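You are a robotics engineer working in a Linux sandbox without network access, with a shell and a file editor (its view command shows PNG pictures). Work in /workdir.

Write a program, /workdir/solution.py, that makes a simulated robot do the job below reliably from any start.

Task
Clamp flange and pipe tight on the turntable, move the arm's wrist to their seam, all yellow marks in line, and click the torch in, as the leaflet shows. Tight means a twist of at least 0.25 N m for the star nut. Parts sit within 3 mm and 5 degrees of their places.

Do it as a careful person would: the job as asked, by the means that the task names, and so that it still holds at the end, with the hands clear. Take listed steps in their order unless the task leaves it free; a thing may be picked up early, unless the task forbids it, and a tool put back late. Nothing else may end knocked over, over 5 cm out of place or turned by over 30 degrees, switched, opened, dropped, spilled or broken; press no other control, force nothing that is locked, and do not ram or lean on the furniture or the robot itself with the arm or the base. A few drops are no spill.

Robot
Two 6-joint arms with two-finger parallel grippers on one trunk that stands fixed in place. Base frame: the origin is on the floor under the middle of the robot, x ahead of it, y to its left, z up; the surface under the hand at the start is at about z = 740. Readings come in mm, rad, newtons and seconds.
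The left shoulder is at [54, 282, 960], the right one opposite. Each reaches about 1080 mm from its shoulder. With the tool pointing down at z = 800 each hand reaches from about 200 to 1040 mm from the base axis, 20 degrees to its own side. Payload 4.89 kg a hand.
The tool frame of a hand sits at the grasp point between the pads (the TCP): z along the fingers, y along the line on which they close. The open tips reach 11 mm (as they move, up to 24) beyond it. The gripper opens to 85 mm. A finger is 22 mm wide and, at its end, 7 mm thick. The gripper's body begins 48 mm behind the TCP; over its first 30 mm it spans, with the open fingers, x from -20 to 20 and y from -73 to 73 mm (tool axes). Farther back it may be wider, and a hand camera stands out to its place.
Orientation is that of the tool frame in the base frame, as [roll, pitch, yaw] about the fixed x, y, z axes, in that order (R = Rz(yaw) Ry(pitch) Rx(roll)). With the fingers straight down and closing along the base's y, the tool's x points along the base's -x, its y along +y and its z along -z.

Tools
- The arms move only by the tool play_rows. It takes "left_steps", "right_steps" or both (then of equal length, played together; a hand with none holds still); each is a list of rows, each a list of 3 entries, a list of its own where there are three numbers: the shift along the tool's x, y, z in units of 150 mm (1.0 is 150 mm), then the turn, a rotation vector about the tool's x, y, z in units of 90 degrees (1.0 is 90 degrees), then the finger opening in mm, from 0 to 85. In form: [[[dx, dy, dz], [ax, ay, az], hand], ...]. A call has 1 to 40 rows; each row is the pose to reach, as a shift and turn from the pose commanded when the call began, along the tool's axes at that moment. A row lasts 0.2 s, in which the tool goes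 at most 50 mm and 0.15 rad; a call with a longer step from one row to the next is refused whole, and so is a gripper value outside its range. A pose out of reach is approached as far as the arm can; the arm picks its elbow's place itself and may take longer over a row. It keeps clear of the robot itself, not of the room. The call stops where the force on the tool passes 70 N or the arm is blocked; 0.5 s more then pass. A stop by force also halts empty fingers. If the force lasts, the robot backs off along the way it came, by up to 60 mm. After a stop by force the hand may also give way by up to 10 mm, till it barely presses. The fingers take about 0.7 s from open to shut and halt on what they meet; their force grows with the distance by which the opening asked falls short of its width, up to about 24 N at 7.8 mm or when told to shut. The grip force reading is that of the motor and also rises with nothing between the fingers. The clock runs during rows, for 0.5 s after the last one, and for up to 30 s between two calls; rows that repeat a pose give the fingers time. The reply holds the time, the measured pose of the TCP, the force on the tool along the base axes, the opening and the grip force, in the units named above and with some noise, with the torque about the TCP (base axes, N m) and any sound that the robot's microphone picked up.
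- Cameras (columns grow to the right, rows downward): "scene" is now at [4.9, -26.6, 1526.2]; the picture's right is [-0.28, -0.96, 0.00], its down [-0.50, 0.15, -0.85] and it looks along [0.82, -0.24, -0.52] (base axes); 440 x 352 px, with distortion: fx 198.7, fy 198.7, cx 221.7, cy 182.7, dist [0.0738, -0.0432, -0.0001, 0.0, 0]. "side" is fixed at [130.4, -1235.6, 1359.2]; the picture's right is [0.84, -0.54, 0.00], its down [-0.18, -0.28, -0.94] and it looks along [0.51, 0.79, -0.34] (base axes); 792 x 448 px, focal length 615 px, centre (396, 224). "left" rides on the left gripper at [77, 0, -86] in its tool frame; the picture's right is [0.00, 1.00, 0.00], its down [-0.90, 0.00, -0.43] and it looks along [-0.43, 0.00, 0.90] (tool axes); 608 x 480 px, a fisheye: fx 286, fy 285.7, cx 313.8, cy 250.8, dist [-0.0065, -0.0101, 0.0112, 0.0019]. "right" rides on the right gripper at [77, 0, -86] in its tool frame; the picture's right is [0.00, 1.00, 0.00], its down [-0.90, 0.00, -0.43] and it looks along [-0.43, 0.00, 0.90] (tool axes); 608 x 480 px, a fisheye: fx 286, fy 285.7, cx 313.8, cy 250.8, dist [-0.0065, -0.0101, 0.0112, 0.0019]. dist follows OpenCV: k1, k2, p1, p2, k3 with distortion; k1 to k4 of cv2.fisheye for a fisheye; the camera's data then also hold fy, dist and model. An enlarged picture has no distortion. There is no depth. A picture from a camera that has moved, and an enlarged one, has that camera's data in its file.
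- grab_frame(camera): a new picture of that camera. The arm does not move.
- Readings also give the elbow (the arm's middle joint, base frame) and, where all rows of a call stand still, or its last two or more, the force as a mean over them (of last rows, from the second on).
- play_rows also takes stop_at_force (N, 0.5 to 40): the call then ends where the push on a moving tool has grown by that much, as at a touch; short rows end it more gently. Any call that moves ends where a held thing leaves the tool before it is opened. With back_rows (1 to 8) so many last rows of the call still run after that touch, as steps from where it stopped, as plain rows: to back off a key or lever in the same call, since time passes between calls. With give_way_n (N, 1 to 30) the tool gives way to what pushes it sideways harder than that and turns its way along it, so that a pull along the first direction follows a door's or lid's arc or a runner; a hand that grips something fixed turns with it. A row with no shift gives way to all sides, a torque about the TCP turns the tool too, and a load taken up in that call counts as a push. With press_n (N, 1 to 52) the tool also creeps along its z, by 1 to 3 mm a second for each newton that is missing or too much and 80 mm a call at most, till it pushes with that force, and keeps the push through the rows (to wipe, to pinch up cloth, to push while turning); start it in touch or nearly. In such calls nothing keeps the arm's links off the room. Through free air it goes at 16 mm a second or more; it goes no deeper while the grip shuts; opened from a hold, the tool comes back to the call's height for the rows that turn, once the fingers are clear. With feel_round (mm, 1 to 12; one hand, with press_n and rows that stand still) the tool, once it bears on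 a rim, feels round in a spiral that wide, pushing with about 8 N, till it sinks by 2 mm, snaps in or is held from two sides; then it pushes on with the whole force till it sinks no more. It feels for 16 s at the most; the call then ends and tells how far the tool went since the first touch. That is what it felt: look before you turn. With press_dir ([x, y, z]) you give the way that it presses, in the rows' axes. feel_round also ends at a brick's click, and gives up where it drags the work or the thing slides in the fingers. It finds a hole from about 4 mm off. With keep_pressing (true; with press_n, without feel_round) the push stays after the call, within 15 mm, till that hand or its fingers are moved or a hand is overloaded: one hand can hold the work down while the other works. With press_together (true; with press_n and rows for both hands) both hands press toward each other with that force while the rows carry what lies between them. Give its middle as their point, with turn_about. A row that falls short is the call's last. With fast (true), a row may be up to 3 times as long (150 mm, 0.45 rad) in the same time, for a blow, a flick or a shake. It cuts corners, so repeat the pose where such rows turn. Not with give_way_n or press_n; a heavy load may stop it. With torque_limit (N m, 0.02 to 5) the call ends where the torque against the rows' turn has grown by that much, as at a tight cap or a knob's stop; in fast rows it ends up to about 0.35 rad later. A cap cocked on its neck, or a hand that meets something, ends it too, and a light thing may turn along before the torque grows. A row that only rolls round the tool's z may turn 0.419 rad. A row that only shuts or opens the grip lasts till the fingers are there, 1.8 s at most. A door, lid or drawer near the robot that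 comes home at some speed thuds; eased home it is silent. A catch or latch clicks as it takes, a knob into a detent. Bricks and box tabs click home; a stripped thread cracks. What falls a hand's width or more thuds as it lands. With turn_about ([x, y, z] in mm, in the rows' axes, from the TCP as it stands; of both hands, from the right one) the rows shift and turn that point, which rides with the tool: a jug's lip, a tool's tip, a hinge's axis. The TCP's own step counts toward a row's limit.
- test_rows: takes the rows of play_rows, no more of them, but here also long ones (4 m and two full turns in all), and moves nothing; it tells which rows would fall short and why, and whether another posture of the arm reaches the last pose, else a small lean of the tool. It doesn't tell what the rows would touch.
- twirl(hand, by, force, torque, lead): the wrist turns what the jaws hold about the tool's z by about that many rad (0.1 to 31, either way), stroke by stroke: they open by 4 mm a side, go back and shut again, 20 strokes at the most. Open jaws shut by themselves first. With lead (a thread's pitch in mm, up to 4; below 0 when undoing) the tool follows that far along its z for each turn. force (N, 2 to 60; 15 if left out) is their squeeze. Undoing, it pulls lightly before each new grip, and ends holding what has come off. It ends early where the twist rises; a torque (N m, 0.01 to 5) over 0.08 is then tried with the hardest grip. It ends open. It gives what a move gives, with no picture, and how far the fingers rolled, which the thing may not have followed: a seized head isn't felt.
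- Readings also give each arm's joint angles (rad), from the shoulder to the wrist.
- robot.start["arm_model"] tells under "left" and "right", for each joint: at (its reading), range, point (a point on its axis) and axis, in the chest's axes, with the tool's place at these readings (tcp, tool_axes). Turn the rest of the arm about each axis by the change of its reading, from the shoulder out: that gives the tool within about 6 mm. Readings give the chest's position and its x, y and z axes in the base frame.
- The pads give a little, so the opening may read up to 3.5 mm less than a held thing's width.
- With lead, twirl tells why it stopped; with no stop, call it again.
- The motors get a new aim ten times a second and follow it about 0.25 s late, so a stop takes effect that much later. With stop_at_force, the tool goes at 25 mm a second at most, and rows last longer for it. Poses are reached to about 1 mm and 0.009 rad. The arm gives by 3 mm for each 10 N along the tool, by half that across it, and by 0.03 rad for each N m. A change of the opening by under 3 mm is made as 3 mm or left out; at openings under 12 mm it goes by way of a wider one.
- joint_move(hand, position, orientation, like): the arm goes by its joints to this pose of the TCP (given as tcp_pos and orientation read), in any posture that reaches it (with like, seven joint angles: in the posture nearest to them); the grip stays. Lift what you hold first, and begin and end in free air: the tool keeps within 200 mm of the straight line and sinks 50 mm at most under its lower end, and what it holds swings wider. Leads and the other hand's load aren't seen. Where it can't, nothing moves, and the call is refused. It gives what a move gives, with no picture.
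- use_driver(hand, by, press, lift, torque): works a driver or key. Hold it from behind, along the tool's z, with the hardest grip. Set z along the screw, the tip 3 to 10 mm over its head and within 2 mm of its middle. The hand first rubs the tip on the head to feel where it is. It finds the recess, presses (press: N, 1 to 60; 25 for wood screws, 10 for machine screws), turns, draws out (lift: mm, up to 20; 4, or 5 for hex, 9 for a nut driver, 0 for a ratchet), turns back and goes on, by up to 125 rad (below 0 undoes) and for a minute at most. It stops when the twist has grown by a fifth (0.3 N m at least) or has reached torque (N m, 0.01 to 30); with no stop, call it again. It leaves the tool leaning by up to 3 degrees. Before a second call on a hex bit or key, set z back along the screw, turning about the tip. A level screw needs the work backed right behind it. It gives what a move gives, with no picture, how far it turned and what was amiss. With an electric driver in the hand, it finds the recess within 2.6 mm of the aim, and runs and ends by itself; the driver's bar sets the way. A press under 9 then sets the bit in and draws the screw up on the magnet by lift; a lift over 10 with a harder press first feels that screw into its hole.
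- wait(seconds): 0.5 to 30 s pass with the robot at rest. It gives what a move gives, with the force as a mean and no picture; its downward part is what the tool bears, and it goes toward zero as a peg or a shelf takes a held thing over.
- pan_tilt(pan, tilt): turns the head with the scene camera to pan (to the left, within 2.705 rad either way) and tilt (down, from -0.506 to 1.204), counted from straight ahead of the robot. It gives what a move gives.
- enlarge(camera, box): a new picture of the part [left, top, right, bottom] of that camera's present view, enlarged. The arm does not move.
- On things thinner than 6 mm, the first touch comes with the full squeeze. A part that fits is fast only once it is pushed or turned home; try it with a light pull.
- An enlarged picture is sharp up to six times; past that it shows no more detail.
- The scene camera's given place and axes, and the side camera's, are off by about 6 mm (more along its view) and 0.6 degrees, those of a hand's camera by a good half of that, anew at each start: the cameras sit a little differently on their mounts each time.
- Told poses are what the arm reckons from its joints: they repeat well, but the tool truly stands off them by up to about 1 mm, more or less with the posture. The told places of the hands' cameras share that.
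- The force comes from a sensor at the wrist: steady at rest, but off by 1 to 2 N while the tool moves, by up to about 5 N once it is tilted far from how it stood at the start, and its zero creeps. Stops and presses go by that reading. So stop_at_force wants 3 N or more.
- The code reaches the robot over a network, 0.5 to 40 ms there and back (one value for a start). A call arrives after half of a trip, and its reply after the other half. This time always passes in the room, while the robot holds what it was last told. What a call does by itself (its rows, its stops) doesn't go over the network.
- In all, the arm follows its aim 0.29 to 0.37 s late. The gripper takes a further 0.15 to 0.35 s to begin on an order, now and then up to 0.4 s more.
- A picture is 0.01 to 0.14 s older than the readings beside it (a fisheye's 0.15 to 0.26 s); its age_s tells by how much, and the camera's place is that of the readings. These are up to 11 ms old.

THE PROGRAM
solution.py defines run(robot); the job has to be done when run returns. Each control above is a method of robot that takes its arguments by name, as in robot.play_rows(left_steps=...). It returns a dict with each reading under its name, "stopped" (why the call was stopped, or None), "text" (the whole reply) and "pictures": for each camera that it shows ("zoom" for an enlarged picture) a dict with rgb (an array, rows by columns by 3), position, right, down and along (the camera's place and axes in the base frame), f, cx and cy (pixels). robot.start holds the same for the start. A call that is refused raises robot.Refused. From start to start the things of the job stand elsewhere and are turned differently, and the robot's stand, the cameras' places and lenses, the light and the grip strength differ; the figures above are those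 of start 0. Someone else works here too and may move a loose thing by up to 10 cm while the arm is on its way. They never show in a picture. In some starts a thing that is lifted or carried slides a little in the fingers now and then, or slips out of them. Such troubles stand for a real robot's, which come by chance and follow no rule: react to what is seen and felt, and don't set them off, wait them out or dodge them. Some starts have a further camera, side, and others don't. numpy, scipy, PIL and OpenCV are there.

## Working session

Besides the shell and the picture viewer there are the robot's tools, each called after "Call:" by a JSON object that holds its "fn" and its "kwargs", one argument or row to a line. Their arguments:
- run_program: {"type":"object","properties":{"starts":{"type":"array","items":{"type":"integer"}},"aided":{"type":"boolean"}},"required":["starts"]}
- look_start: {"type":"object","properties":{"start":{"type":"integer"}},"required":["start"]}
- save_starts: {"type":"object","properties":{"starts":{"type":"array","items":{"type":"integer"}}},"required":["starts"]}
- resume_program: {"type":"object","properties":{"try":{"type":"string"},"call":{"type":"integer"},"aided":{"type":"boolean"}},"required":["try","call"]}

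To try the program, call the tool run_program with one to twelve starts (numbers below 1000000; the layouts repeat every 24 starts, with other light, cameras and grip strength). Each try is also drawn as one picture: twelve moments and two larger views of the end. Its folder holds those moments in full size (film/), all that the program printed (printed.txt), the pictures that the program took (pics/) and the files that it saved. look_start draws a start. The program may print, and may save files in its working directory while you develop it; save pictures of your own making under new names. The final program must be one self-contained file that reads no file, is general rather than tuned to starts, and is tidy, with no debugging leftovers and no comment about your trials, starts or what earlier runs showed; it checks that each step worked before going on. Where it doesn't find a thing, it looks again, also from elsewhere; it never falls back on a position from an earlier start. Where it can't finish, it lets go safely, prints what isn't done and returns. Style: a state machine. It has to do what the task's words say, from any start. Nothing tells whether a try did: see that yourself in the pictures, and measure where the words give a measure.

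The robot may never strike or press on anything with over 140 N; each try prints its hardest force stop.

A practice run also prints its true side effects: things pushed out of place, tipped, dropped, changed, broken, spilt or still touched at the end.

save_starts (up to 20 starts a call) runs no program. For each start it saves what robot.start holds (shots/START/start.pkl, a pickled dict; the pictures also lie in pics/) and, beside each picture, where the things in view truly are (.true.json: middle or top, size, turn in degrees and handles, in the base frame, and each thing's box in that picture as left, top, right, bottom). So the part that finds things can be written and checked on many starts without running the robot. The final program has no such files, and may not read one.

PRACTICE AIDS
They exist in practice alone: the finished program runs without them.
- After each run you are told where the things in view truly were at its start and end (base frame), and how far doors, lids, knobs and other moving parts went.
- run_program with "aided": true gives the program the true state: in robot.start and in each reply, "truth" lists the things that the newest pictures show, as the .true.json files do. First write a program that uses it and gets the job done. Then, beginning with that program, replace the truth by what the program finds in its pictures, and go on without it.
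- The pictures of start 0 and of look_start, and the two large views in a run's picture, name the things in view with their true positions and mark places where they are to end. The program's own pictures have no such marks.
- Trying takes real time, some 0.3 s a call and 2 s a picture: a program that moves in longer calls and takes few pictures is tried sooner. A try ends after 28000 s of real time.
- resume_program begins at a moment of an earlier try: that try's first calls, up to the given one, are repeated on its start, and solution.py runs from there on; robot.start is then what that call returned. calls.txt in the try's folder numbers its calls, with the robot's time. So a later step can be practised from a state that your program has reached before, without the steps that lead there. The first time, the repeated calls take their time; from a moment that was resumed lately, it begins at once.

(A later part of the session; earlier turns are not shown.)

```bash
cd /workdir && cat > dev/gist.sh <<'E'
# gist.sh run [from-pattern]: states, sightings and mishaps only
awk -v p="${2:-DROP}" '$0~p{f=1} f' runs/$1/log.txt | grep -E "^(==|!!|DROP|identify|at seat|load|thread|insert|>>|Trace|  File|[A-Za-z]*Error)|heard|stopped" | grep -v "== next_step" | sed -E 's/np.float32//g; s/; the commanded.*//; s/ T \[[^]]*\]//; s/stopped in row ([0-9]+) \([a-z]+ hand\):/STOP\1/; s/the force on the tool changed by as much as was asked//' | cut -c1-${3:-150}
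E
bash dev/gist.sh 019_start0 | head -20; echo; bash dev/gist.sh 019_start2 | head -70; echo; bash dev/gist.sh 019_start3 | head -30
```

```text
DROP mandrel row 5 of 12 [740.3 -79.  193.3]
 53   72.3 r [ 778.8 -105.6  217.3] z [0.41, 0.08, -0.91] q6 3 F [-1.   1.2  0.3] op 49.2 heard: thud
 54   73.7 r [ 778.7 -105.6  216.8] z [0.41, 0.08, -0.91] q6 3 F [-0.7  1.3 -0.2] op 0.0 heard: thud, thud
!! mishap the mandrel slipped out
== recover mandrel call 54
== check_seat mandrel call 56
at seat mandrel 0.15 [ 0.3 -0.8 70.5] [0.008, -0.011, 1.0]
== find mandrel call 59
identify mandrel [0.27, 0.19, 0.14] [801.7 246.5 740. ] [0. 0. 1.]
identify mandrel [0.59, 0.67, 0.56] [ 858.7 -530.6  765.7] [-0.9  0.1 -0.4]
identify mandrel [0.52, 0.46, 0.32] [ 862.3 -531.   740. ] [ 0. -0.  1.]
identify mandrel [0.32, 0.13, 0.14] [798.3 240.6 740. ] [-0. -0.  1.]
identify mandrel [0.26, 0.31, 0.18] [793.7 237.2 765.8] [ 0.   0.9 -0.4]
identify mandrel [0.41, 0.48, 0.4] [ 823.5 -530.4  765.1] [ 0.8  0.5 -0.3]
identify mandrel [0.48, 0.39, 0.21] [ 852.2 -522.4  740. ] [ 0. -0.  1.]
identify mandrel [0.34, 0.22, 0.16] [993.3 -15.7 740. ] [0. 0. 1.]
== check_seat mandrel call 84
at seat mandrel 0.15 [ 0.2 -0.6 71.1] [-0.002, -0.011, 1.0]
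== find mandrel call 87
identify mandrel [0.59, 0.71, 0.49] [ 858.8 -529.6  766.5] [-0.9  0.  -0.4]

DROP mandrel row 2 of 13 [755.3  65.  136.8]
!! mishap the mandrel slipped out
== recover mandrel call 54
== find mandrel call 56
identify mandrel [0.7, 1.23, 0.62] [792.8  26.3 766.3] [ 0.8  0.5 -0.4]
== approach mandrel call 60
identify mandrel [0.66, 1.21, 0.67] [793.2  25.6 765.6] [ 0.8  0.5 -0.4]
identify mandrel [0.65, 1.26, 0.63] [793.5  25.5 765.6] [ 0.8  0.5 -0.4]
== pick mandrel call 67
== set_down mandrel call 70
 73  108.3 r [714.6 138.5  27.3] z [-0.11, -0.06, -0.99] q6 2 F [-0.1 -0.2 -1.3] op 26.0 STOP7 
== approach mandrel call 75
identify mandrel [0.63, 1.25, 0.47] [695.5 120.  765.5] [ 0.8  0.5 -0.4]
== pick mandrel call 80
== set_down mandrel call 83
 86  136.8 l [696.6 135.4  32.3] z [0.87, -0.0, -0.5] q6 -10 F [-1.7 -3.  -1.1] op 26.4 STOP7 
== approach mandrel call 88
identify mandrel [1.3, 0.71, 0.48] [711.1 135.7 740.1] [0. 0. 1.]
== pick mandrel call 93
== thread mandrel call 96
load mandrel [1.32, 1.28, 1.28, 1.0, 1.25, 0.81, 0.74] moved [ 0.8 -0.8 -0.7] [-0.7 -0.2  0.3] mate [0.3 0.  0.1]
101  164.8 r [ 817.8 -130.1  178.6] z [0.42, 0.07, -0.91] q6 1 F [-0.7 -1.3 -0.7] op 26.0 STOP9 
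thread: above seat 73.6 short 7.5 side [ 0.8 -0.1]
load mandrel [1.33, 1.31, 1.3, 0.87, 1.27, 0.84, 0.78] moved [ 0.4 -0.  -0. ] [ 0.   0.7 -0. ] mate [ 0.2 -0.1  0.1]
thread: above seat 8.0 short 7.5 side [0.2 0. ]
== check_seat mandrel call 109
at seat mandrel 1.27 [ 0.4 -0.2  1.3] [0.001, -0.003, 1.0]
== approach flange call 111
identify flange [1.31, 0.48] [ 680.1 -191.3  740.1] [-0. -0.  1.]
== pick flange call 115
== thread flange call 118
DROP flange row 8 of 12 [ 814.9 -131.3  240. ]
119  194.1 r [ 814.6 -131.3  221.7] z [0.41, 0.07, -0.91] q6 1 F [ 0.6 -1.2  0.1] op 80.4 heard: thud
!! mishap the flange slipped out
== recover flange call 120
== check_seat flange call 122
at seat flange 0.77 [ 0.   0.3 20. ] [0.005, 0.011, 1.0]
== find flange call 125
identify flange [0.41, 0.89] [831.3 -79.3 776.9] [-0.  1.  0.]
identify flange [0.58, 1.22] [1074.  -299.7  770.3] [ 0.3  1.  -0.1]
== approach flange call 130
!! mishap neither hand can take the flange where it is
== recover flange call 130
== find flange call 130
identify flange [0.53, 0.55] [ 916.5 -117.3  777. ] [-0.2  1.  -0. ]
identify flange [0.42, 0.6] [ 914.4 -104.7  776.9] [ 0.1 -1.   0. ]
identify flange [0.41, 0.55] [ 916.5 -117.3  777.1] [-0.2  1.  -0. ]
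identify flange [0.44, 0.49] [ 752.7 -119.6  777. ] [ 0.9  0.5 -0. ]
identify flange [0.62, 0.71] [1008.7 -560.4  769. ] [-0.1 -1.  -0. ]
identify flange [0.8, 0.59] [1106.6 -598.4  740. ] [ 0. -0.  1.]
identify flange [0.47, 0.39] [1068.5 -265.7  740. ] [-0.  0.  1.]
identify flange [0.66, 0.29] [927.8 -87.6 748. ] [-0. -0.  1.]
identify flange [0.58, 0.64] [ 757.6 -100.9  777.2] [-1.  0. -0.]
identify flange [0.56, 0.77] [ 757.6 -144.9  777.7] [-1. -0. -0.]
identify flange [0.53, 0.64] [ 757.5 -147.   777.6] [-1. -0. -0.]
identify flange [0.45, 0.74] [ 805.3 -485.   769.1] [ 0.5 -0.9  0. ]
identify flange [0.61, 0.38] [1067.6 -271.6  740. ] [-0.  0.  1.]
identify flange [0.69, 0.95] [ 899.2 -106.4  776.9] [-0.  1. -0.]
identify flange [0.42, 0.89] [833.3 -67.4 777.3] [-0. -1. -0.]
== check_seat flange call 162
at seat flange 0.79 [ 0.1 -0.1 20.8] [0.005, 0.008, 1.0]
== find flange call 165
identify flange [0.5, 0.45] [ 774.5 -109.7  748. ] [-0.  0.  1.]
identify flange [0.49, 0.84] [ 888.1 -395.8  776.7] [0.  1.  0.1]
identify flange [0.53, 0.66] [1008.4 -560.3  769. ] [-0.1 -1.  -0. ]
identify flange [0.45, 0.61] [1073.3 -282.   768.9] [-0. -1.  0.]
identify flange [0.59, 0.31] [928.  -87.2 748. ] [-0. -0.  1.]
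identify flange [0.67, 0.31] [927.3 -87.6 748. ] [-0. -0.  1.]
identify flange [0.56, 0.61] [ 744.4 -137.2  777. ] [1.  0.  0.1]
identify flange [0.44, 0.75] [ 808.  -497.7  768.8] [-0.5  0.9  0. ]

DROP mandrel row 2 of 11 [ 723.9 -110.2  145.5]
 53   75.7 r [ 754.1 -150.   177.3] z [0.42, 0.05, -0.91] q6 5 F [-0.4  0.  -0.7] op 48.9 heard: thud
!! mishap the mandrel slipped out
== recover mandrel call 54
== check_seat mandrel call 56
at seat mandrel 0.13 [ 0.  -0.  48.1] [-0.003, 0.004, 1.0]
== find mandrel call 59
identify mandrel [0.59, 1.23, 0.71] [ 713.2 -257.4  766.5] [ 0.5  0.8 -0.4]
== approach mandrel call 63
identify mandrel [0.61, 1.26, 0.6] [ 712.6 -258.   766.2] [ 0.5  0.8 -0.4]
== pick mandrel call 67
 68   97.4 r [ 718.4 -243.6   47.2] z [0.36, 0.24, -0.9] q6 -68 F [-0.5 -0.6 -1.7] op 49.1 STOP7 
!! mishap the fingers met something on their way to the mandrel
== recover mandrel call 68
== check_seat mandrel call 70
at seat mandrel 0.16 [ 0.1 -0.3 48.2] [0.001, -0.007, 1.0]
== find mandrel call 73
identify mandrel [0.66, 0.78, 0.52] [ 747.1 -242.9  767.6] [-0.9  0.  -0.4]
identify mandrel [0.49, 0.61, 0.47] [ 893.6 -535.2  766.9] [-0.9 -0.  -0.4]
identify mandrel [0.73, 1.19, 0.61] [ 719.8 -260.9  765.9] [ 0.3  0.9 -0.4]
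== approach mandrel call 84
identify mandrel [0.65, 1.26, 0.64] [ 719.6 -262.2  765.6] [ 0.3  0.9 -0.4]
== pick mandrel call 88
 89  131.8 r [ 720.4 -246.4   63.1] z [0.32, 0.31, -0.89] q6 -80 F [-1.  -0.7 -1.5] op 41.2 STOP5 
!! mishap the fingers met something on their way to the mandrel
== recover mandrel call 89
== check_seat mandrel call 91
at seat mandrel 0.12 [-0.2  0.8 78.8] [-0.002, 0.003, 1.0]
== find mandrel call 94
identify mandrel [0.77, 1.17, 0.63] [ 723.  -261.7  766.4] [ 0.3  0.9 -0.4]
```

```bash
cd /workdir && bash dev/gist.sh 019_start3 | sed -n 30,50p; echo; bash dev/gist.sh 019_start6 "DROP pipe" | head -90
```

```text
identify mandrel [0.77, 1.17, 0.63] [ 723.  -261.7  766.4] [ 0.3  0.9 -0.4]
== approach mandrel call 98
identify mandrel [0.65, 1.25, 0.67] [ 722.9 -262.9  766. ] [ 0.3  0.9 -0.4]
!! mishap neither hand can take the mandrel where it is
== recover mandrel call 101
== check_seat mandrel call 103
at seat mandrel 0.1 [ 0.1 -0.2 47.9] [0.004, -0.002, 1.0]
== find mandrel call 106
identify mandrel [0.69, 1.19, 0.67] [ 723.4 -262.6  766.3] [ 0.3  0.9 -0.4]
== approach mandrel call 110
identify mandrel [0.63, 1.25, 0.67] [ 722.7 -263.   766.3] [ 0.3  0.9 -0.4]
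== pick mandrel call 114
115  173.1 r [ 724.8 -248.3   45.2] z [0.32, 0.29, -0.9] q6 -78 F [-0.6 -0.8 -1.4] op 41.2 STOP7 
!! mishap the fingers met something on their way to the mandrel
== recover mandrel call 115
== check_seat mandrel call 117
at seat mandrel 0.13 [ 0.1 -0.2 47.6] [0.003, -0.001, 1.0]
== find mandrel call 120
identify mandrel [0.76, 1.16, 0.74] [ 725.3 -267.3  766.7] [ 0.1  0.9 -0.4]
== approach mandrel call 124
identify mandrel [0.7, 1.28, 0.72] [ 724.8 -267.9  766.1] [ 0.3  0.9 -0.4]

DROP pipe row 6 of 14 [726.1  92.7 156. ]
!! mishap the pipe slipped out
== recover pipe call 119
== check_seat pipe call 121
at seat pipe 0.33 [ 0.1 -0.3 21.2] [0.001, -0.007, 1.0]
== find pipe call 124
identify pipe [0.76, 0.48] [903.4 -27.9 748. ] [-0. -0.  1.]
identify pipe [0.76, 0.48] [903.4 -27.9 748. ] [0. 0. 1.]
identify pipe [0.46, 1.06] [657.3  70.  756.3] [0.9 0.4 0. ]
== approach pipe call 130
identify pipe [0.37, 1.22] [702.1  91.8 757. ] [-0.9 -0.4 -0. ]
identify pipe [0.57, 1.24] [657.3  69.2 756.7] [ 0.9  0.4 -0. ]
identify pipe [0.31, 1.18] [702.3  92.1 757.3] [-0.9 -0.4 -0. ]
identify pipe [0.64, 1.32] [657.3  69.2 757. ] [ 0.9  0.4 -0. ]
identify pipe [0.49, 1.25] [702.   92.2 757.3] [-0.9 -0.4 -0. ]
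== approach pipe call 150
identify pipe [0.6, 1.27] [657.2  69.2 756.4] [ 0.9  0.4 -0. ]
identify pipe [0.52, 1.25] [701.9  91.8 757. ] [-0.9 -0.4 -0. ]
identify pipe [0.6, 1.28] [657.4  69.2 756.9] [ 0.9  0.4 -0. ]
identify pipe [0.34, 1.25] [702.   92.  757.3] [-0.9 -0.4 -0. ]
identify pipe [0.63, 1.31] [657.3  69.3 756.5] [ 0.9  0.4 -0. ]
== approach pipe call 170
identify pipe [0.41, 1.22] [702.1  92.1 757.2] [-0.9 -0.4 -0. ]
identify pipe [0.57, 1.26] [657.3  69.2 756.6] [ 0.9  0.4 -0. ]
identify pipe [0.46, 1.22] [702.2  92.1 757.4] [-0.9 -0.4 -0. ]
identify pipe [0.61, 1.3] [657.3  69.4 756.6] [ 0.9  0.4 -0. ]
identify pipe [0.37, 1.26] [702.1  92.1 757.1] [-0.9 -0.4 -0. ]
== approach pipe call 190
identify pipe [0.61, 1.28] [657.5  69.3 756.7] [ 0.9  0.4 -0. ]
identify pipe [0.34, 1.14] [702.2  92.2 757.3] [-0.9 -0.4 -0. ]
identify pipe [0.57, 1.24] [657.2  69.2 756.5] [ 0.9  0.4 -0. ]
identify pipe [0.34, 1.14] [702.2  91.8 757.3] [-0.9 -0.4 -0. ]
identify pipe [0.63, 1.3] [657.3  69.2 756.8] [ 0.9  0.4 -0. ]
== approach pipe call 210
identify pipe [0.37, 1.26] [702.1  91.8 757. ] [-0.9 -0.4 -0. ]
identify pipe [0.62, 1.27] [657.2  69.3 756.6] [ 0.9  0.4 -0. ]
identify pipe [0.31, 1.22] [702.   91.9 757. ] [-0.9 -0.4 -0. ]
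identify pipe [0.59, 1.26] [657.2  69.3 756.6] [ 0.9  0.4 -0. ]
identify pipe [0.41, 1.25] [702.1  92.1 756.8] [-0.9 -0.4 -0. ]
== approach pipe call 230
identify pipe [0.59, 1.28] [657.4  69.4 756.6] [ 0.9  0.4 -0. ]
identify pipe [0.32, 1.22] [702.1  92.  757.2] [-0.9 -0.4 -0. ]
identify pipe [0.56, 1.24] [657.2  69.2 756.6] [ 0.9  0.4 -0. ]
identify pipe [0.41, 1.2] [702.2  92.  757.4] [-0.9 -0.4 -0. ]
identify pipe [0.57, 1.23] [657.4  69.2 756.5] [ 0.9  0.4 -0. ]
== approach pipe call 250
identify pipe [0.45, 1.22] [702.3  92.3 757.2] [-0.9 -0.4 -0. ]
identify pipe [0.61, 1.27] [657.3  69.4 756.7] [ 0.9  0.4 -0. ]
identify pipe [0.39, 1.25] [702.   91.8 757.3] [-0.9 -0.4 -0. ]
identify pipe [0.59, 1.24] [657.3  69.3 756.6] [ 0.9  0.4 -0. ]
identify pipe [0.35, 1.16] [702.   91.9 757. ] [-0.9 -0.4 -0. ]
== approach pipe call 270
identify pipe [0.61, 1.27] [657.2  69.3 756.7] [ 0.9  0.4 -0. ]
identify pipe [0.27, 1.13] [702.   91.8 756.5] [-0.9 -0.4 -0. ]
identify pipe [0.6, 1.29] [657.2  69.2 756.7] [ 0.9  0.4 -0. ]
identify pipe [0.52, 1.23] [702.   91.9 757.4] [-0.9 -0.4 -0. ]
identify pipe [0.58, 1.25] [657.2  69.3 756.7] [ 0.9  0.4 -0. ]
== approach pipe call 290
identify pipe [0.43, 1.25] [702.3  92.1 757.4] [-0.9 -0.4 -0. ]
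identify pipe [0.57, 1.25] [657.1  69.4 756.8] [ 0.9  0.4 -0. ]
identify pipe [0.41, 1.22] [702.3  92.1 757.1] [-0.9 -0.4 -0. ]
identify pipe [0.6, 1.26] [657.2  69.3 756.8] [ 0.9  0.4 -0. ]
identify pipe [0.38, 1.16] [702.2  92.1 757.3] [-0.9 -0.4 -0. ]
== approach pipe call 310
identify pipe [0.59, 1.28] [656.9  69.3 756.6] [ 0.9  0.4 -0. ]
identify pipe [0.5, 1.23] [702.2  91.8 757.2] [-0.9 -0.4 -0. ]
identify pipe [0.61, 1.27] [657.4  69.4 756.6] [ 0.9  0.4 -0. ]
identify pipe [0.34, 1.14] [702.1  91.9 757.3] [-0.9 -0.4 -0. ]
identify pipe [0.6, 1.24] [657.1  69.3 756.7] [ 0.9  0.4 -0. ]
== approach pipe call 330
identify pipe [0.47, 1.21] [702.3  92.1 757. ] [-0.9 -0.4 -0. ]
identify pipe [0.61, 1.27] [657.2  69.3 756.7] [ 0.9  0.4 -0. ]
identify pipe [0.52, 1.23] [702.   91.9 757.1] [-0.9 -0.4 -0. ]
identify pipe [0.57, 1.25] [657.1  69.3 756.6] [ 0.9  0.4 -0. ]
identify pipe [0.45, 1.26] [702.3  92.  757.1] [-0.9 -0.4 -0. ]
== approach pipe call 350
identify pipe [0.63, 1.34] [657.3  69.4 756.6] [ 0.9  0.4 -0. ]
identify pipe [0.38, 1.25] [702.2  92.  757.2] [-0.9 -0.4 -0. ]
identify pipe [0.59, 1.24] [657.3  69.2 756.7] [ 0.9  0.4 -0. ]
identify pipe [0.51, 1.24] [702.   92.1 757. ] [-0.9 -0.4 -0. ]
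identify pipe [0.58, 1.27] [657.3  69.3 756.8] [ 0.9  0.4 -0. ]
== finish pipe call 370
>> Not done: pipe, washer, star nut, wrist, forearm, upper arm, torch
```

```bash
cd /workdir && bash dev/gist.sh 019_start5 "DROP star" | head -90; echo;  bash dev/gist.sh 019_start8 "DROP star" | head -40; grep -A3 "== tighten" runs/019_start8/log.txt | cut -c1-400
```

```text
DROP star nut row 3 of 12 [742.1 -93.  156.5]
291  489.2 r [ 773.2 -128.2  190.4] z [-0.0, -0.0, -1.0] q6 2 F [ 0.3 -0.1  0.5] op 62.1 heard: thud
!! mishap the star nut slipped out
== recover star nut call 292
== check_seat star nut call 294
at seat star nut 0.23 [ 0.  -0.1  6. ] [-0.0, 0.001, 1.0]
== find star nut call 297
identify star nut [1.03, 0.92, 0.7, 1.16] [ 722.7 -145.4  770. ] [-0. -0. -1.]
== approach star nut call 301
identify star nut [0.86, 0.77, 0.73, 1.18] [ 722.5 -146.8  770. ] [ 0.  0. -1.]
== pick star nut call 305
== set_down star nut call 308
311  577.8 r [ 675.2 -160.3   25.5] z [-0.0, 0.0, -1.0] q6 11 F [ 0.5 -0.4  1.8] op 38.3 STOP7 
== approach star nut call 313
identify star nut [0.83, 0.77, 0.7, 1.21] [ 675.6 -160.6  770. ] [ 0. -0. -1.]
== pick star nut call 317
== set_down star nut call 320
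323  653.8 r [ 675.3 -160.5   30.8] z [0.0, -0.0, -1.0] q6 11 F [0.3 0.  1.7] op 38.3 STOP7 
== approach star nut call 325
identify star nut [0.86, 0.78, 0.73, 1.23] [ 675.3 -161.   770. ] [ 0.  0. -1.]
== pick star nut call 329
== set_down star nut call 332
335  731.1 r [ 674.4 -160.    24.2] z [0.0, 0.0, -1.0] q6 12 F [0.2 0.4 1.9] op 39.7 STOP7 
== approach star nut call 337
identify star nut [0.89, 0.8, 0.75, 1.19] [ 674.8 -160.5  770. ] [ 0.  0. -1.]
== pick star nut call 341
== set_down star nut call 344
347  807.5 r [ 675.4 -160.2   24.5] z [-0.0, -0.0, -1.0] q6 11 F [-0.2 -0.3  1.8] op 39.7 STOP7 
== approach star nut call 349
identify star nut [0.89, 0.79, 0.75, 1.21] [ 675.  -160.5  770. ] [ 0. -0. -1.]
== pick star nut call 353
== set_down star nut call 356
359  884.0 r [ 674.7 -160.7   24.8] z [0.0, 0.01, -1.0] q6 11 F [ 0.5 -0.1  1.3] op 38.3 STOP7 
== approach star nut call 361
identify star nut [0.9, 0.82, 0.61, 1.21] [ 675.  -160.7  770. ] [ 0. -0. -1.]
== pick star nut call 365
== set_down star nut call 368
371  960.9 r [ 676.  -160.3   24.8] z [-0.0, -0.01, -1.0] q6 12 F [0.  0.5 0.9] op 39.7 STOP7 
== approach star nut call 373
identify star nut [0.82, 0.72, 0.71, 1.16] [ 674.9 -160.5  770. ] [ 0.  0. -1.]
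== pick star nut call 377
== set_down star nut call 380
383 1037.5 r [ 674.3 -160.4   24.9] z [0.0, 0.0, -1.0] q6 11 F [-0.3  0.   2.5] op 38.3 STOP7 
== approach star nut call 385
identify star nut [0.84, 0.79, 0.65, 1.13] [ 675.  -160.6  770. ] [ 0. -0. -1.]
== pick star nut call 389
== set_down star nut call 392
395 1114.4 r [ 675.1 -160.8   24.7] z [-0.0, -0.01, -1.0] q6 12 F [-0.2  0.2  1.7] op 39.7 STOP7 
== approach star nut call 397
identify star nut [0.89, 0.87, 0.7, 1.2] [ 675.5 -161.2  770. ] [ 0. -0. -1.]
== pick star nut call 401
== set_down star nut call 404
407 1190.5 r [ 675.2 -160.4   25.1] z [0.0, 0.0, -1.0] q6 11 F [-0.2  1.   2.1] op 38.3 STOP7 
== approach star nut call 409
identify star nut [0.91, 0.83, 0.64, 1.27] [ 675.  -160.8  770. ] [ 0. -0. -1.]
== pick star nut call 413
== set_down star nut call 416
419 1266.6 r [ 674.9 -160.7   25.1] z [0.0, -0.01, -1.0] q6 11 F [-0.7  0.3  0.3] op 38.3 STOP7 
== approach star nut call 421
identify star nut [0.77, 0.7, 0.56, 1.15] [ 674.7 -160.7  770. ] [ 0. -0. -1.]
identify star nut [0.84, 0.79, 0.59, 1.2] [ 675. -161.  770.] [ 0. -0. -1.]
== pick star nut call 428
== set_down star nut call 431
434 1377.3 r [ 675.4 -160.6   24.7] z [0.0, 0.01, -1.0] q6 11 F [ 0.3 -0.8  1. ] op 39.7 STOP7 
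== approach star nut call 436
identify star nut [0.8, 0.7, 0.69, 1.22] [ 674.7 -160.8  770. ] [ 0. -0. -1.]
== pick star nut call 440
== set_down star nut call 443
446 1453.8 r [ 675.2 -160.    24.8] z [-0.0, -0.0, -1.0] q6 11 F [ 0.  -0.1  1.1] op 38.3 STOP7 
== finish star nut call 448
>> Not done: star nut, wrist, forearm, upper arm, torch

DROP star nut row 2 of 9 [893.1 202.3  88.8]
!! mishap the star nut slipped out
== recover star nut call 300
== find star nut call 302
identify star nut [0.91, 0.76, 1.07, 0.61] [906.5 188.8 760.7] [ 0. -1.  0.]
== approach star nut call 307
identify star nut [0.7, 0.57, 1.08, 0.63] [906.3 189.5 760.4] [ 0. -1.  0.]
== pick star nut call 312
== set_down star nut call 315
318  585.1 l [750.3  94.   29.3] z [0.87, -0.0, -0.5] q6 -11 F [-0.7 -2.   0.9] op 38.3 STOP7 
== approach star nut call 320
identify star nut [1.38, 0.72, 0.67, 0.62] [760.  94. 740.] [0. 0. 1.]
== pick star nut call 325
== thread star nut call 328
load star nut [1.3, 1.26, 1.28, 0.69, 0.95, 0.61, 0.98] moved [-0.1 -0.   0.5] [-0.   0.7 -0. ] mate [0.7 0.6 0.1]
333  614.5 r [871.1 -29.7 185.6] z [0.01, -0.01, -1.0] q6 -3 F [-0.9 -0.6  0.5] op 38.3 STOP4 
thread: above seat 8.7 short 0 side [ 0.4 -0.3]
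== tighten star nut call 333
336  800.5 r [869.6 -29.5 181.7] z [-0.0, -0.01, -1.0] q6 -115 F [ 1.6  0.5 -0.1] op 38.3 fingers rolled: 7.976 strokes: 8 stopped: the arm has no roo
stopped: the arm has no room for the strokes
== check_seat star nut call 337
at seat star nut 1.39 [0.5 0.  2.1] [0.011, 0.004, 1.0]
== turn_joint wrist call 340
347  823.6 r [ 810.5 -346.   137. ] z [-0.15, 0.51, -0.85] q6 34 F [2.2 0.9 3.7] op 15.5 heard: click, click
348  825.1 r [ 808.3 -343.9  130.7] z [-0.22, 0.59, -0.78] q6 31 F [3.7 0.5 2.7] op 15.5 heard: click
== turn_joint forearm call 353
360  850.8 r [ 842.8 -294.3  210.4] z [0.05, 0.5, -0.87] q6 -94 F [-6.3  0.7  0.6] op 22.1 heard: click, click
361  852.3 r [ 851.3 -294.3  210.7] z [-0.03, 0.5, -0.87] q6 -104 F [-5.5 -0.2  1.8] op 22.1 heard: click
== turn_joint upper arm call 366
373  879.8 r [ 953.4 -121.7  249.5] z [0.33, 0.04, -0.94] q6 5 F [-2.2  1.7 -0.7] op 22.1 heard: click, click, click, click
374  881.7 r [ 966.4 -120.7  249.5] z [0.34, 0.0, -0.94] q6 11 F [-1.7  1.9 -0.9] op 22.1 heard: click
== find torch call 379
identify torch stand [1.32] [ 920.3 -460.1  740. ] [-0. -0.  1.]
identify torch [1.28] [ 871.2 -462.5  755.9] [ 0.7 -0.7  0.1]
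== approach torch call 384
identify torch [1.28] [ 871.7 -463.4  755.2] [ 0.7 -0.7  0.1]
== pick torch call 388
== set_down torch call 391
394  916.5 r [ 830.1 -424.1   29.9] z [-0.0, -0.26, -0.97] q6 85 F [ 0.7 -0.3 -1.8] op 21.4 STOP7 
== approach torch call 396
== tighten star nut call 333
334  683.2 r [870.9 -28.9 183.7] z [0.0, -0.0, -1.0] q6 67 F [ 2.3  0.  -0.8] T [0.07, 0.15, 0.01] op 56.8 fingers rolled: 16.912 strokes: 7
time_s: 683.2
left_tcp_pos: [497.9, 449.1, 1119.7]
```

```bash
cd /workdir && awk '/== tighten/{f=1} /== check_seat star/{f=0} f' runs/019_start8/log.txt | grep -E "^ ?[0-9]+ |joint angles|^stopped|^fingers|^strokes" | cut -c1-260; echo; for d in runs/01[6789]_*; do echo -n "$(basename $d): "; grep -E "^ ?[0-9]+ .*fingers rolled" $d/log.txt | sed -E 's/^ ?[0-9]+ +[0-9.]+ r (\[[^]]*\]).*q6 (-?[0-9]+).*fingers rolled: /\1 q6 \2 /' | cut -c1-150 | tr '\n' '|'; echo; done
```

```text
334  683.2 r [870.9 -28.9 183.7] z [0.0, -0.0, -1.0] q6 67 F [ 2.3  0.  -0.8] T [0.07, 0.15, 0.01] op 56.8 fingers rolled: 16.912 strokes: 7
left_joint angles: [-0.377, -0.175, 0.0, 1.789, 1.614, 1.571, 0.005]
right_joint angles: [0.302, 1.293, 0.0, 0.049, 1.34, 1.576, 1.176]
fingers rolled: 16.912
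strokes: 7
335  745.1 r [869.9 -29.5 183.6] z [-0.0, -0.0, -1.0] q6 -95 F [ 2.  -0.5 -0.9] T [0.17, 0.09, 0.02] op 56.8 fingers rolled: 5.568 strokes: 8
left_joint angles: [-0.377, -0.175, 0.0, 1.789, 1.614, 1.571, 0.005]
right_joint angles: [0.3, 1.299, 0.0, 0.035, 1.328, 1.574, -1.651]
fingers rolled: 5.568
strokes: 8
336  800.5 r [869.6 -29.5 181.7] z [-0.0, -0.01, -1.0] q6 -115 F [ 1.6  0.5 -0.1] T [-0.03, 0.06, 0.0] op 38.3 fingers rolled: 7.976 strokes: 8 stopped: the arm has no room for the strokes
left_joint angles: [-0.377, -0.175, 0.0, 1.789, 1.614, 1.571, 0.005]
right_joint angles: [0.302, 1.286, 0.0, 0.065, 1.346, 1.578, -2.014]
fingers rolled: 7.976
strokes: 8
stopped: the arm has no room for the strokes
337  802.2 r [868.1 -30.7 226.8] z [0.04, 0.02, -1.0] q6 -116 F [ 0.7 -0.3 -0.4] T [0.03, 0.1, 0.02] op 38.0 

016_start13: [820.1 -81.1 182.2] q6 154 18.326 strokes: 7|[821.3 -81.1 180.7] q6 154 15.708 strokes: 6|[820.3 -81.3 180.5] q6 -23 3.979 strokes: 4 stopped: the twist at the wrist rose to the torque asked for|
016_start3: [ 819.6 -229.9  182.4] q6 154 15.184 strokes: 6|[ 819.7 -230.   180.6] q6 154 15.708 strokes: 6|[ 820.5 -229.7  179.7] q6 -24 7.086 strokes: 5 stopped: the twist at the wrist rose to the torque asked for|
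016_start5: [ 820.1 -180.3  182.6] q6 148 18.326 strokes: 7|[ 819.9 -180.3  180.1] q6 148 15.708 strokes: 6|[ 820.3 -180.   179.7] q6 -29 3.962 strokes: 4 stopped: the twist at the wrist rose to the torque asked for|
016_start8: [871.4 -30.2 185.8] q6 147 15.184 strokes: 6|[869.7 -30.8 182. ] q6 148 15.708 strokes: 6|[870.2 -30.2 181. ] q6 -45 7.069 strokes: 5 stopped: the twist at the wrist rose to the torque asked for|
017_start0: [ 820.  -129.7  183. ] q6 151 18.326 strokes: 7|[ 819.8 -129.9  179.9] q6 150 15.708 strokes: 6|[ 819.9 -129.9  179.9] q6 -27 3.997 strokes: 4 stopped: the twist at the wrist rose to the torque asked for|
017_start1: [ 820.  -128.8  182. ] q6 151 18.326 strokes: 7|[ 819.7 -129.3  179. ] q6 151 15.708 strokes: 6|[ 820.1 -129.   177.7] q6 -25 3.962 strokes: 4 stopped: the twist at the wrist rose to the torque asked for|
017_start10: [ 820.6 -129.6  181.8] q6 151 18.326 strokes: 7|[ 820.  -130.4  178.2] q6 151 15.708 strokes: 6|[ 820.1 -130.2  177.2] q6 -28 4.014 strokes: 4 stopped: the twist at the wrist rose to the torque asked for|
017_start11: [ 820.3 -130.2  182.7] q6 152 15.184 strokes: 6|[ 820.3 -129.9  180.1] q6 152 15.708 strokes: 6|[ 819.6 -129.7  178.5] q6 -27 7.138 strokes: 5 stopped: the twist at the wrist rose to the torque asked for|
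017_start12: [ 819.3 -230.3  181.8] q6 155 18.326 strokes: 7|[ 819.7 -229.9  179.1] q6 154 15.708 strokes: 6|[ 819.6 -230.   179.5] q6 -25 3.997 strokes: 4 stopped: the twist at the wrist rose to the torque asked for|
017_start14: [ 821.2 -129.7  181.7] q6 151 18.326 strokes: 7|[ 820.3 -129.9  178.7] q6 151 15.708 strokes: 6|[ 819.8 -129.9  178.3] q6 -31 3.927 strokes: 4 stopped: the twist at the wrist rose to the torque asked for|
017_start15: 
017_start16: [ 820.2 -129.7  182.1] q6 152 18.326 strokes: 7|[ 820.2 -129.5  178.9] q6 153 15.708 strokes: 6|[ 820.  -129.8  178.5] q6 -26 3.979 strokes: 4 stopped: the twist at the wrist rose to the torque asked for|
017_start2: [ 820.  -130.2  184. ] q6 151 15.184 strokes: 6|[ 820.7 -130.2  181.5] q6 152 15.708 strokes: 6|[ 819.8 -130.1  180. ] q6 -25 7.086 strokes: 5 stopped: the twist at the wrist rose to the torque asked for|
017_start6: [819.7 -80.7 183.7] q6 155 18.326 strokes: 7|[819.9 -80.4 180.9] q6 155 15.708 strokes: 6|[820.2 -80.1 180.1] q6 -20 3.979 strokes: 4 stopped: the twist at the wrist rose to the torque asked for|
017_start7: [820.3 -79.5 181.4] q6 156 18.5 strokes: 7|[820.4 -79.3 179.5] q6 146 15.533 strokes: 6|[819.6 -79.8 178.3] q6 -32 3.962 strokes: 4 stopped: the twist at the wrist rose to the torque asked for|
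017_start9: [ 821.3 -130.   182.1] q6 152 18.326 strokes: 7|[ 820.4 -129.4  179.2] q6 152 15.708 strokes: 6|[ 820.6 -129.4  178.4] q6 -27 3.944 strokes: 4 stopped: the twist at the wrist rose to the torque asked for|
018_start15: [ 820.2 -129.8  182.9] q6 151 18.326 strokes: 7|[ 819.  -129.9  180.3] q6 151 15.708 strokes: 6|[ 819.9 -130.   180.1] q6 -28 3.927 strokes: 4 stopped: the twist at the wrist rose to the torque asked for|
018_start17: 
018_start18: [ 820.1 -128.8  183.9] q6 150 18.326 strokes: 7|[ 820.1 -129.5  181. ] q6 150 15.708 strokes: 6|[ 820.2 -129.8  180.1] q6 -25 3.944 strokes: 4 stopped: the twist at the wrist rose to the torque asked for|
018_start19: [ 820.4 -180.9  183. ] q6 148 18.326 strokes: 7|[ 819.9 -181.2  181.8] q6 148 15.708 strokes: 6|[ 820.1 -181.1  181.5] q6 -32 3.997 strokes: 4 stopped: the twist at the wrist rose to the torque asked for|
018_start24: [ 820.  -131.1  184.1] q6 151 18.326 strokes: 7|[ 819.6 -130.4  181.7] q6 151 15.708 strokes: 6|[ 819.2 -130.5  181. ] q6 -25 4.014 strokes: 4 stopped: the twist at the wrist rose to the torque asked for|
018_start27: [ 820.1 -230.4  182.6] q6 154 18.326 strokes: 7|[ 820.4 -230.3  179.7] q6 154 15.708 strokes: 6|[ 820.3 -230.4  179.7] q6 -23 3.962 strokes: 4 stopped: the twist at the wrist rose to the torque asked for|
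018_start28: [870.  -79.4 182.3] q6 154 18.326 strokes: 7|[870.9 -80.5 181.2] q6 154 15.708 strokes: 6|[870.2 -80.3 180.1] q6 -22 3.979 strokes: 4 stopped: the twist at the wrist rose to the torque asked for|
018_start32: [870.3 -29.8 183.7] q6 148 18.326 strokes: 7|[871.5 -28.9 182.3] q6 87 14.661 strokes: 6|[869.2 -29.6 182.5] q6 -33 5.044 strokes: 4 stopped: the twist at the wrist rose to the torque asked for|
018_start33: [ 820.7 -130.3  181.6] q6 151 18.326 strokes: 7|[ 820.8 -130.2  180.3] q6 151 15.708 strokes: 6|[ 819.6 -130.3  179.5] q6 -20 3.962 strokes: 4 stopped: the twist at the wrist rose to the torque asked for|
018_start36: [ 819.5 -230.   181.7] q6 154 18.326 strokes: 7|[ 819.  -230.2  179. ] q6 153 15.708 strokes: 6|[ 819.4 -229.9  177.9] q6 -25 3.997 strokes: 4 stopped: the twist at the wrist rose to the torque asked for|
018_start37: [821.3 -80.3 182.9] q6 156 18.5 strokes: 7|[820.5 -80.4 181. ] q6 155 15.708 strokes: 6|[820.6 -80.3 180.5] q6 -31 3.962 strokes: 4 stopped: the twist at the wrist rose to the torque asked for|
018_start39: [ 820.4 -130.4  182.8] q6 152 18.326 strokes: 7|[ 820.1 -130.6  180.1] q6 152 15.708 strokes: 6|[ 820.  -130.7  179. ] q6 -26 3.962 strokes: 4 stopped: the twist at the wrist rose to the torque asked for|
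019_start0: 
019_start1: [ 819.8 -129.3  183.2] q6 151 18.326 strokes: 7|[ 819.6 -129.3  179.4] q6 151 15.708 strokes: 6|[ 819.9 -129.   178.2] q6 4 6.65 strokes: 5 stopped: the twist at the wrist rose to the torque asked for|
019_start2: 
019_start3: 
019_start4: [869.8 -80.8 182.8] q6 153 18.326 strokes: 7|[870.6 -81.  179.8] q6 153 15.708 strokes: 6|[869.7 -80.7 179. ] q6 -25 3.944 strokes: 4 stopped: the twist at the wrist rose to the torque asked for|
019_start5: 
019_start6: 
019_start8: [870.9 -28.9 183.7] q6 67 16.912 strokes: 7|[869.9 -29.5 183.6] q6 -95 5.568 strokes: 8|[869.6 -29.5 181.7] q6 -115 7.976 strokes: 8 stopped: the arm has no room for the strokes|
```

```bash
cd /workdir && for r in 016_start8 018_start32 019_start8 019_start4; do echo $r; grep -B4 "== tighten" runs/$r/log.txt | grep -E "^ ?[0-9]+ " | cut -c1-130;  awk '/== tighten/{f=1} /== check_seat star/{f=0} f' runs/$r/log.txt | grep -E "right_(joint|orient)" | cut -c1-260; done; sed -n '333,337p' runs/019_start8/calls.txt | cut -c1-200; awk '/== tighten/{f=1} /== check_seat star/{f=0} f' runs/019_start8/log.txt | sed -n 2,32p | cut -c1-250
```

```text
016_start8
145  234.4 r [868.5 -30.1 202.5] z [0.01, 0.03, -1.0] q6 -3 F [-0.8 -0.3 -0.5] T [0.03, -0.09, -0.02] op 39.6 
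146  236.1 r [870.1 -30.7 187.1] z [0.0, 0.02, -1.0] q6 -3 F [1.  0.3 0.8] T [-0.06, 0.06, -0.02] op 39.6 stopped in row 4 (right 
right_orientation: [-3.128, -0.018, 0.866]
right_joint angles: [0.293, 1.237, 0.0, 0.159, 1.403, 1.55, 2.569]
right_orientation: [-3.129, -0.019, 0.86]
right_joint angles: [0.293, 1.204, 0.0, 0.236, 1.449, 1.55, 2.574]
right_orientation: [3.138, 0.019, -2.058]
right_joint angles: [0.295, 1.206, 0.0, 0.236, 1.452, 1.555, -0.789]
018_start32
143  221.8 r [870.  -29.6 203.1] z [0.04, 0.01, -1.0] q6 -3 F [ 0.2  0.6 -0.1] T [-0.09, 0.02, 0.0] op 39.6 
144  223.5 r [870.9 -29.1 186.4] z [0.02, 0.01, -1.0] q6 -3 F [0.1 0.5 0.2] T [-0.11, 0.01, 0.03] op 39.6 stopped in row 4 (right 
right_orientation: [3.126, -0.005, 0.868]
right_joint angles: [0.302, 1.222, 0.0, 0.197, 1.431, 1.581, 2.576]
right_orientation: [3.131, 0.007, 1.923]
right_joint angles: [0.302, 1.241, 0.0, 0.162, 1.414, 1.578, 1.52]
right_orientation: [-3.131, 0.009, -2.262]
right_joint angles: [0.3, 1.206, 0.0, 0.234, 1.452, 1.574, -0.578]
019_start8
332  612.7 r [870.5 -29.2 202.3] z [0.03, 0.0, -1.0] q6 -3 F [ 0.2 -0.7 -0.1] T [0.07, 0.02, 0.02] op 38.3 
333  614.5 r [871.1 -29.7 185.6] z [0.01, -0.01, -1.0] q6 -3 F [-0.9 -0.6  0.5] T [-0.02, 0.12, 0.01] op 38.3 stopped in row 4 (ri
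right_orientation: [-3.14, 0.005, 2.267]
right_joint angles: [0.302, 1.293, 0.0, 0.049, 1.34, 1.576, 1.176]
right_orientation: [3.136, -0.002, -1.19]
right_joint angles: [0.3, 1.299, 0.0, 0.035, 1.328, 1.574, -1.651]
right_orientation: [3.133, -0.004, -0.826]
right_joint angles: [0.302, 1.286, 0.0, 0.065, 1.346, 1.578, -2.014]
019_start4
273  472.9 r [870.1 -79.9 201.4] z [0.01, 0.01, -1.0] q6 3 F [-0.8 -0.7  0. ] T [0.11, -0.11, 0.0] op 39.7 
274  474.4 r [870.7 -80.4 185.8] z [0.01, 0.01, -1.0] q6 3 F [ 2.7 -1.2  5. ] T [0.12, 0.04, 0.0] op 39.7 
right_orientation: [3.14, -0.014, 0.714]
right_joint angles: [0.243, 1.066, 0.0, 0.508, 1.588, 1.566, 2.669]
right_orientation: [3.14, -0.002, 0.717]
right_joint angles: [0.244, 1.086, 0.0, 0.475, 1.564, 1.573, 2.669]
right_orientation: [-3.138, 0.007, -2.469]
right_joint angles: [0.243, 1.073, 0.0, 0.503, 1.585, 1.571, -0.428]
333 614.5 s play_rows
334 683.2 s twirl
335 745.1 s twirl
336 800.5 s twirl
337 802.2 s play_rows
334  683.2 r [870.9 -28.9 183.7] z [0.0, -0.0, -1.0] q6 67 F [ 2.3  0.  -0.8] T [0.07, 0.15, 0.01] op 56.8 fingers rolled: 16.912 strokes: 7
time_s: 683.2
left_tcp_pos: [497.9, 449.1, 1119.7]
left_orientation: [3.142, 0.002, -2.759]
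left_wrist_force: [0.6, -0.8, -0.2]
left_mean force: [0.66, -0.59, -0.11]
left_wrist_torque: [0.14, 0.11, -0.01]
left_opening: 57.1
left_grip_force: 0.0
left_joint angles: [-0.377, -0.175, 0.0, 1.789, 1.614, 1.571, 0.005]
left_elbow: [-6.0, 386.0, 1377.9]
right_tcp_pos: [870.9, -28.9, 923.7]
right_orientation: [-3.14, 0.005, 2.267]
right_wrist_force: [1.1, -0.5, -0.4]
right_mean force: [2.26, 0.03, -0.84]
right_wrist_torque: [0.07, 0.15, 0.01]
right_opening: 56.8
right_grip_force: 0.1
right_joint angles: [0.302, 1.293, 0.0, 0.049, 1.34, 1.576, 1.176]
right_elbow: [447.9, -292.0, 1077.0]
chest position: [-0.1, -0.1, 960.0]
chest axes: [[1.0, 0.0, 0.0], [0.0, 1.0, 0.0], [0.0, 0.0, 1.0]]
head pan, tilt: [-0.038, 0.682]
fingers rolled: 16.912
strokes: 7
335  745.1 r [869.9 -29.5 183.6] z [-0.0, -0.0, -1.0] q6 -95 F [ 2.  -0.5 -0.9] T [0.17, 0.09, 0.02] op 56.8 fingers rolled: 5.568 strokes: 8
time_s: 745.1
left_tcp_pos: [497.9, 449.0, 1119.7]
left_orientation: [3.142, 0.002, -2.759]
left_wrist_force: [0.4, -0.4, -0.3]
left_mean force: [0.41, -0.48, -0.31]
```

```bash
cd /workdir && for s in 1 4 5 6 8; do echo start $s; grep -A2 DROP runs/019_start$s/log.txt | grep -E "DROP|heard" | sed -E 's/.*heard/   heard/' | tr '\n' ' '; echo; done; bash dev/gist.sh 019_start8 | head -120
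```

```text
start 1
DROP mandrel row 3 of 13 [840.6  55.5 170. ]    heard: thud DROP flange row 5 of 13 [779.5 -47.6 177.8]    heard: thud DROP pipe row 4 of 11 [869.9 -51.8 178.9]    heard: thud DROP washer row 1 of 16 [735.2 141.8 110.1] DROP star nut row 1 of 5 [831.8 125.4  88.9] DROP torch row 16 of 23 [ 851.7 -404.5  251.4]    heard: thud 
start 4
DROP mandrel row 1 of 12 [772.3  96.  126.6] DROP flange row 3 of 13 [711.5 -37.7 188.2]    heard: thud DROP pipe row 1 of 11 [876.7  70.6 133. ]    heard: thud DROP washer row 4 of 15 [818.6  91.5 150.5]    heard: thud DROP star nut row 1 of 17 [820.8  17.9 139.8]    heard: thud DROP torch row 9 of 23 [ 824.5 -438.5  174.4] 
start 5
DROP mandrel row 3 of 11 [828.8 -76.5 147.1]    heard: thud DROP flange row 8 of 14 [ 809.6 -133.9  211.7] DROP pipe row 9 of 13 [ 807.7 -157.5  227.6] DROP washer row 2 of 13 [856.9 -28.4 132.6]    heard: thud DROP star nut row 3 of 12 [742.1 -93.  156.5]    heard: thud 
start 6
DROP mandrel row 5 of 13 [841.   39.5 190. ]    heard: thud DROP flange row 7 of 12 [795.2 -90.  221.4] DROP pipe row 6 of 14 [726.1  92.7 156. ] 
start 8
DROP mandrel row 7 of 12 [853.1  13.4 216.7]    heard: thud, thud DROP flange row 1 of 13 [839.6 143.4 115.6] DROP pipe row 10 of 17 [818.8 106.   85.7] DROP washer row 3 of 10 [812.4 -27.7 174.2] DROP star nut row 2 of 9 [893.1 202.3  88.8] DROP torch row 6 of 11 [ 849.  -331.3  219.4] 
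DROP mandrel row 7 of 12 [853.1  13.4 216.7]
 53   73.9 r [865.9 -31.5 240.3] z [0.4, 0.15, -0.9] q6 -3 F [ 1.4  0.2 -0.5] op 48.8 heard: thud, thud
!! mishap the mandrel slipped out
== recover mandrel call 54
== find mandrel call 56
identify mandrel [0.62, 1.21, 0.6] [844.2  82.7 766. ] [ 0.4 -0.8 -0.4]
== approach mandrel call 60
identify mandrel [0.69, 1.23, 0.69] [844.2  81.9 765.6] [ 0.4 -0.8 -0.4]
== pick mandrel call 64
== set_down mandrel call 67
 70  102.4 r [762.2  95.4  36.3] z [0.11, 0.06, -0.99] q6 -2 F [ 0.3 -1.3 -1.9] op 26.4 STOP7 
== approach mandrel call 72
identify mandrel [0.6, 1.28, 0.61] [736.6  87.3 764.9] [ 0.8  0.4 -0.4]
== pick mandrel call 76
== set_down mandrel call 79
 82  122.4 r [730.5  96.9  26.9] z [-0.1, -0.06, -0.99] q6 -1 F [-0.6 -0.9 -1.9] op 26.1 STOP7 
== approach mandrel call 84
identify mandrel [0.6, 1.21, 0.36] [708.9  84.7 765. ] [ 0.8  0.5 -0.4]
== pick mandrel call 89
== set_down mandrel call 92
 95  151.1 l [714.1  99.4  30.7] z [0.75, -0.43, -0.5] q6 11 F [-0.9 -2.2  0. ] op 26.1 STOP7 
== approach mandrel call 97
identify mandrel [1.33, 0.75, 0.51] [725.8  92.2 740. ] [0. 0. 1.]
== pick mandrel call 102
== thread mandrel call 105
load mandrel [1.35, 1.31, 1.32, 1.1, 1.11, 0.73, 0.68] moved [-0.7 -2.1  0. ] [ 0.6  0.2 -0.3] mate [-0.1 -0.1 -0. ]
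thread: above seat 7.4 short 7.5 side [ 0.8 -0.1]
== check_seat mandrel call 112
at seat mandrel 1.27 [0.3 0.3 0.6] [0.0, -0.003, 1.0]
== approach flange call 114
identify flange [1.25, 0.34] [836.1 189.4 740. ] [ 0. -0.  1.]
== pick flange call 118
== thread flange call 121
DROP flange row 1 of 13 [839.6 143.4 115.6]
!! mishap the flange slipped out
== recover flange call 123
== check_seat flange call 125
at seat flange 0.19 [-0.3  0.1  5.2] [-0.006, -0.0, 1.0]
== find flange call 128
identify flange [1.11, 0.61] [842.5 152.6 740. ] [-0.  0.  1.]
== approach flange call 132
identify flange [1.24, 0.44] [842.5 151.9 740. ] [ 0. -0.  1.]
== pick flange call 136
== thread flange call 139
load flange [1.33, 0.79, 1.29, 0.67, 0.56, 0.7, 0.67] moved [ 0.1 -0.7 -0.1] [ 0. -0. -0.] mate [ 0.3 -0.1  0.1]
thread: above seat 13.4 short 12.5 side [0.3 0.7]
== check_seat flange call 146
at seat flange 1.31 [0.1 0.4 0.8] [0.004, -0.001, 1.0]
== approach pipe call 148
identify pipe [1.43, 0.86] [925.7 173.1 739.9] [-0.  0.  1.]
== pick pipe call 152
155  262.2 r [920.  170.1 102.1] z [0.54, 0.3, -0.79] q6 -3 F [ 1.7 -0.8  0.1] op 0.0 STOP4 the held thing left the tool
!! mishap the pipe slipped out
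== recover pipe call 155
== check_seat pipe call 157
at seat pipe 0.38 [ 0.3 -0.3 23.1] [0.004, -0.008, 1.0]
== find pipe call 160
identify pipe [0.76, 0.47] [954.5  22.2 748. ] [-0.  0.  1.]
identify pipe [0.78, 0.94] [976.8   5.6 764.7] [-0.  1.  0.]
identify pipe [0.41, 1.06] [929.3 104.2 756.8] [-0.1  1.   0. ]
== approach pipe call 166
identify pipe [0.61, 1.31] [926.5 153.8 756.8] [ 0. -1. -0.]
identify pipe [0.6, 1.34] [928.5 102.7 755.6] [-0.  1.  0.]
identify pipe [0.64, 1.23] [926.2 154.  757.1] [ 0. -1. -0.]
identify pipe [0.61, 1.33] [928.3 102.5 755.7] [-0.  1.  0.]
identify pipe [0.6, 1.25] [926.6 154.2 757. ] [ 0. -1. -0.]
== approach pipe call 186
identify pipe [0.6, 1.36] [926.2 152.6 756.2] [ 0. -1. -0.]
== pick pipe call 191
== set_down pipe call 194
DROP pipe row 10 of 17 [818.8 106.   85.7]
!! mishap the pipe slipped out
== recover pipe call 196
== find pipe call 198
identify pipe [0.65, 1.33] [847.3 100.1 756.2] [-1.   0.2  0. ]
== approach pipe call 202
identify pipe [0.62, 1.19] [798.1 111.1 756.8] [ 1.  -0.2 -0. ]
identify pipe [0.68, 1.26] [798.3 111.1 756.3] [ 1.  -0.2 -0. ]
== pick pipe call 210
== set_down pipe call 213
216  392.8 r [757.4  93.1  26.6] z [0.22, 0.13, -0.97] q6 -3 F [ 0.8 -0.4  0.9] op 32.7 STOP7 
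== approach pipe call 218
identify pipe [0.52, 1.13] [781.  107.6 757.4] [-0.9 -0.5 -0. ]
identify pipe [0.68, 1.33] [737.7  83.1 756.9] [ 0.9  0.5 -0. ]
identify pipe [0.48, 1.15] [737.3  83.2 756.3] [0.9 0.5 0. ]
== pick pipe call 231
== set_down pipe call 234
237  439.4 l [717.   99.5  34.8] z [0.61, -0.36, -0.7] q6 14 F [-0.7 -1.5  0. ] op 33.3 STOP7 
== approach pipe call 239
identify pipe [1.43, 0.62] [725.9  94.3 740. ] [-0.  0.  1.]
== pick pipe call 244
== thread pipe call 247
load pipe [1.41, 1.16, 1.07, 1.12, 0.93, 0.96, 0.74] moved [-0.3 -0.9  0.1] [-0.2  0.3  0. ] mate [0.4 0.6 0.1]
thread: above seat -0.5 short 0 side [ 0.8 -0.2]
== check_seat pipe call 254
at seat pipe 1.38 [0.7 0.5 0.2] [-0.002, -0.001, 1.0]
== approach washer call 256
identify washer [1.43, 0.63] [739.9 -22.8 740. ] [0. 0. 1.]
== pick washer call 260
== thread washer call 263
DROP washer row 3 of 10 [812.4 -27.7 174.2]
!! mishap the washer slipped out
== recover washer call 265
== check_seat washer call 267
at seat washer 0.3 [0.3 0.2 4.9] [0.005, 0.003, 1.0]
== find washer call 270
identify washer [1.12, 0.55] [664.2  23.1 740. ] [-0.  0.  1.]
== approach washer call 274
identify washer [1.4, 0.67] [664.1  22.8 740. ] [-0. -0.  1.]
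== pick washer call 278
== thread washer call 281
load washer [1.44, 1.41, 1.42, 0.82, 0.88, 0.75, 0.85] moved [ 0.2 -1.3 -0. ] [-0.3 -0.1  0.1] mate [0.5 0.7 0.1]
thread: above seat 0.1 short 0 side [ 0.4 -0.2]
== check_seat washer call 288
at seat washer 1.42 [0.5 0.3 0.6] [0.005, -0.0, 1.0]
== approach star nut call 290
identify star nut [1.41, 0.75, 0.67, 0.55] [965.3 256.  740. ] [0. 0. 1.]
== pick star nut call 295
== set_down star nut call 298
DROP star nut row 2 of 9 [893.1 202.3  88.8]
```

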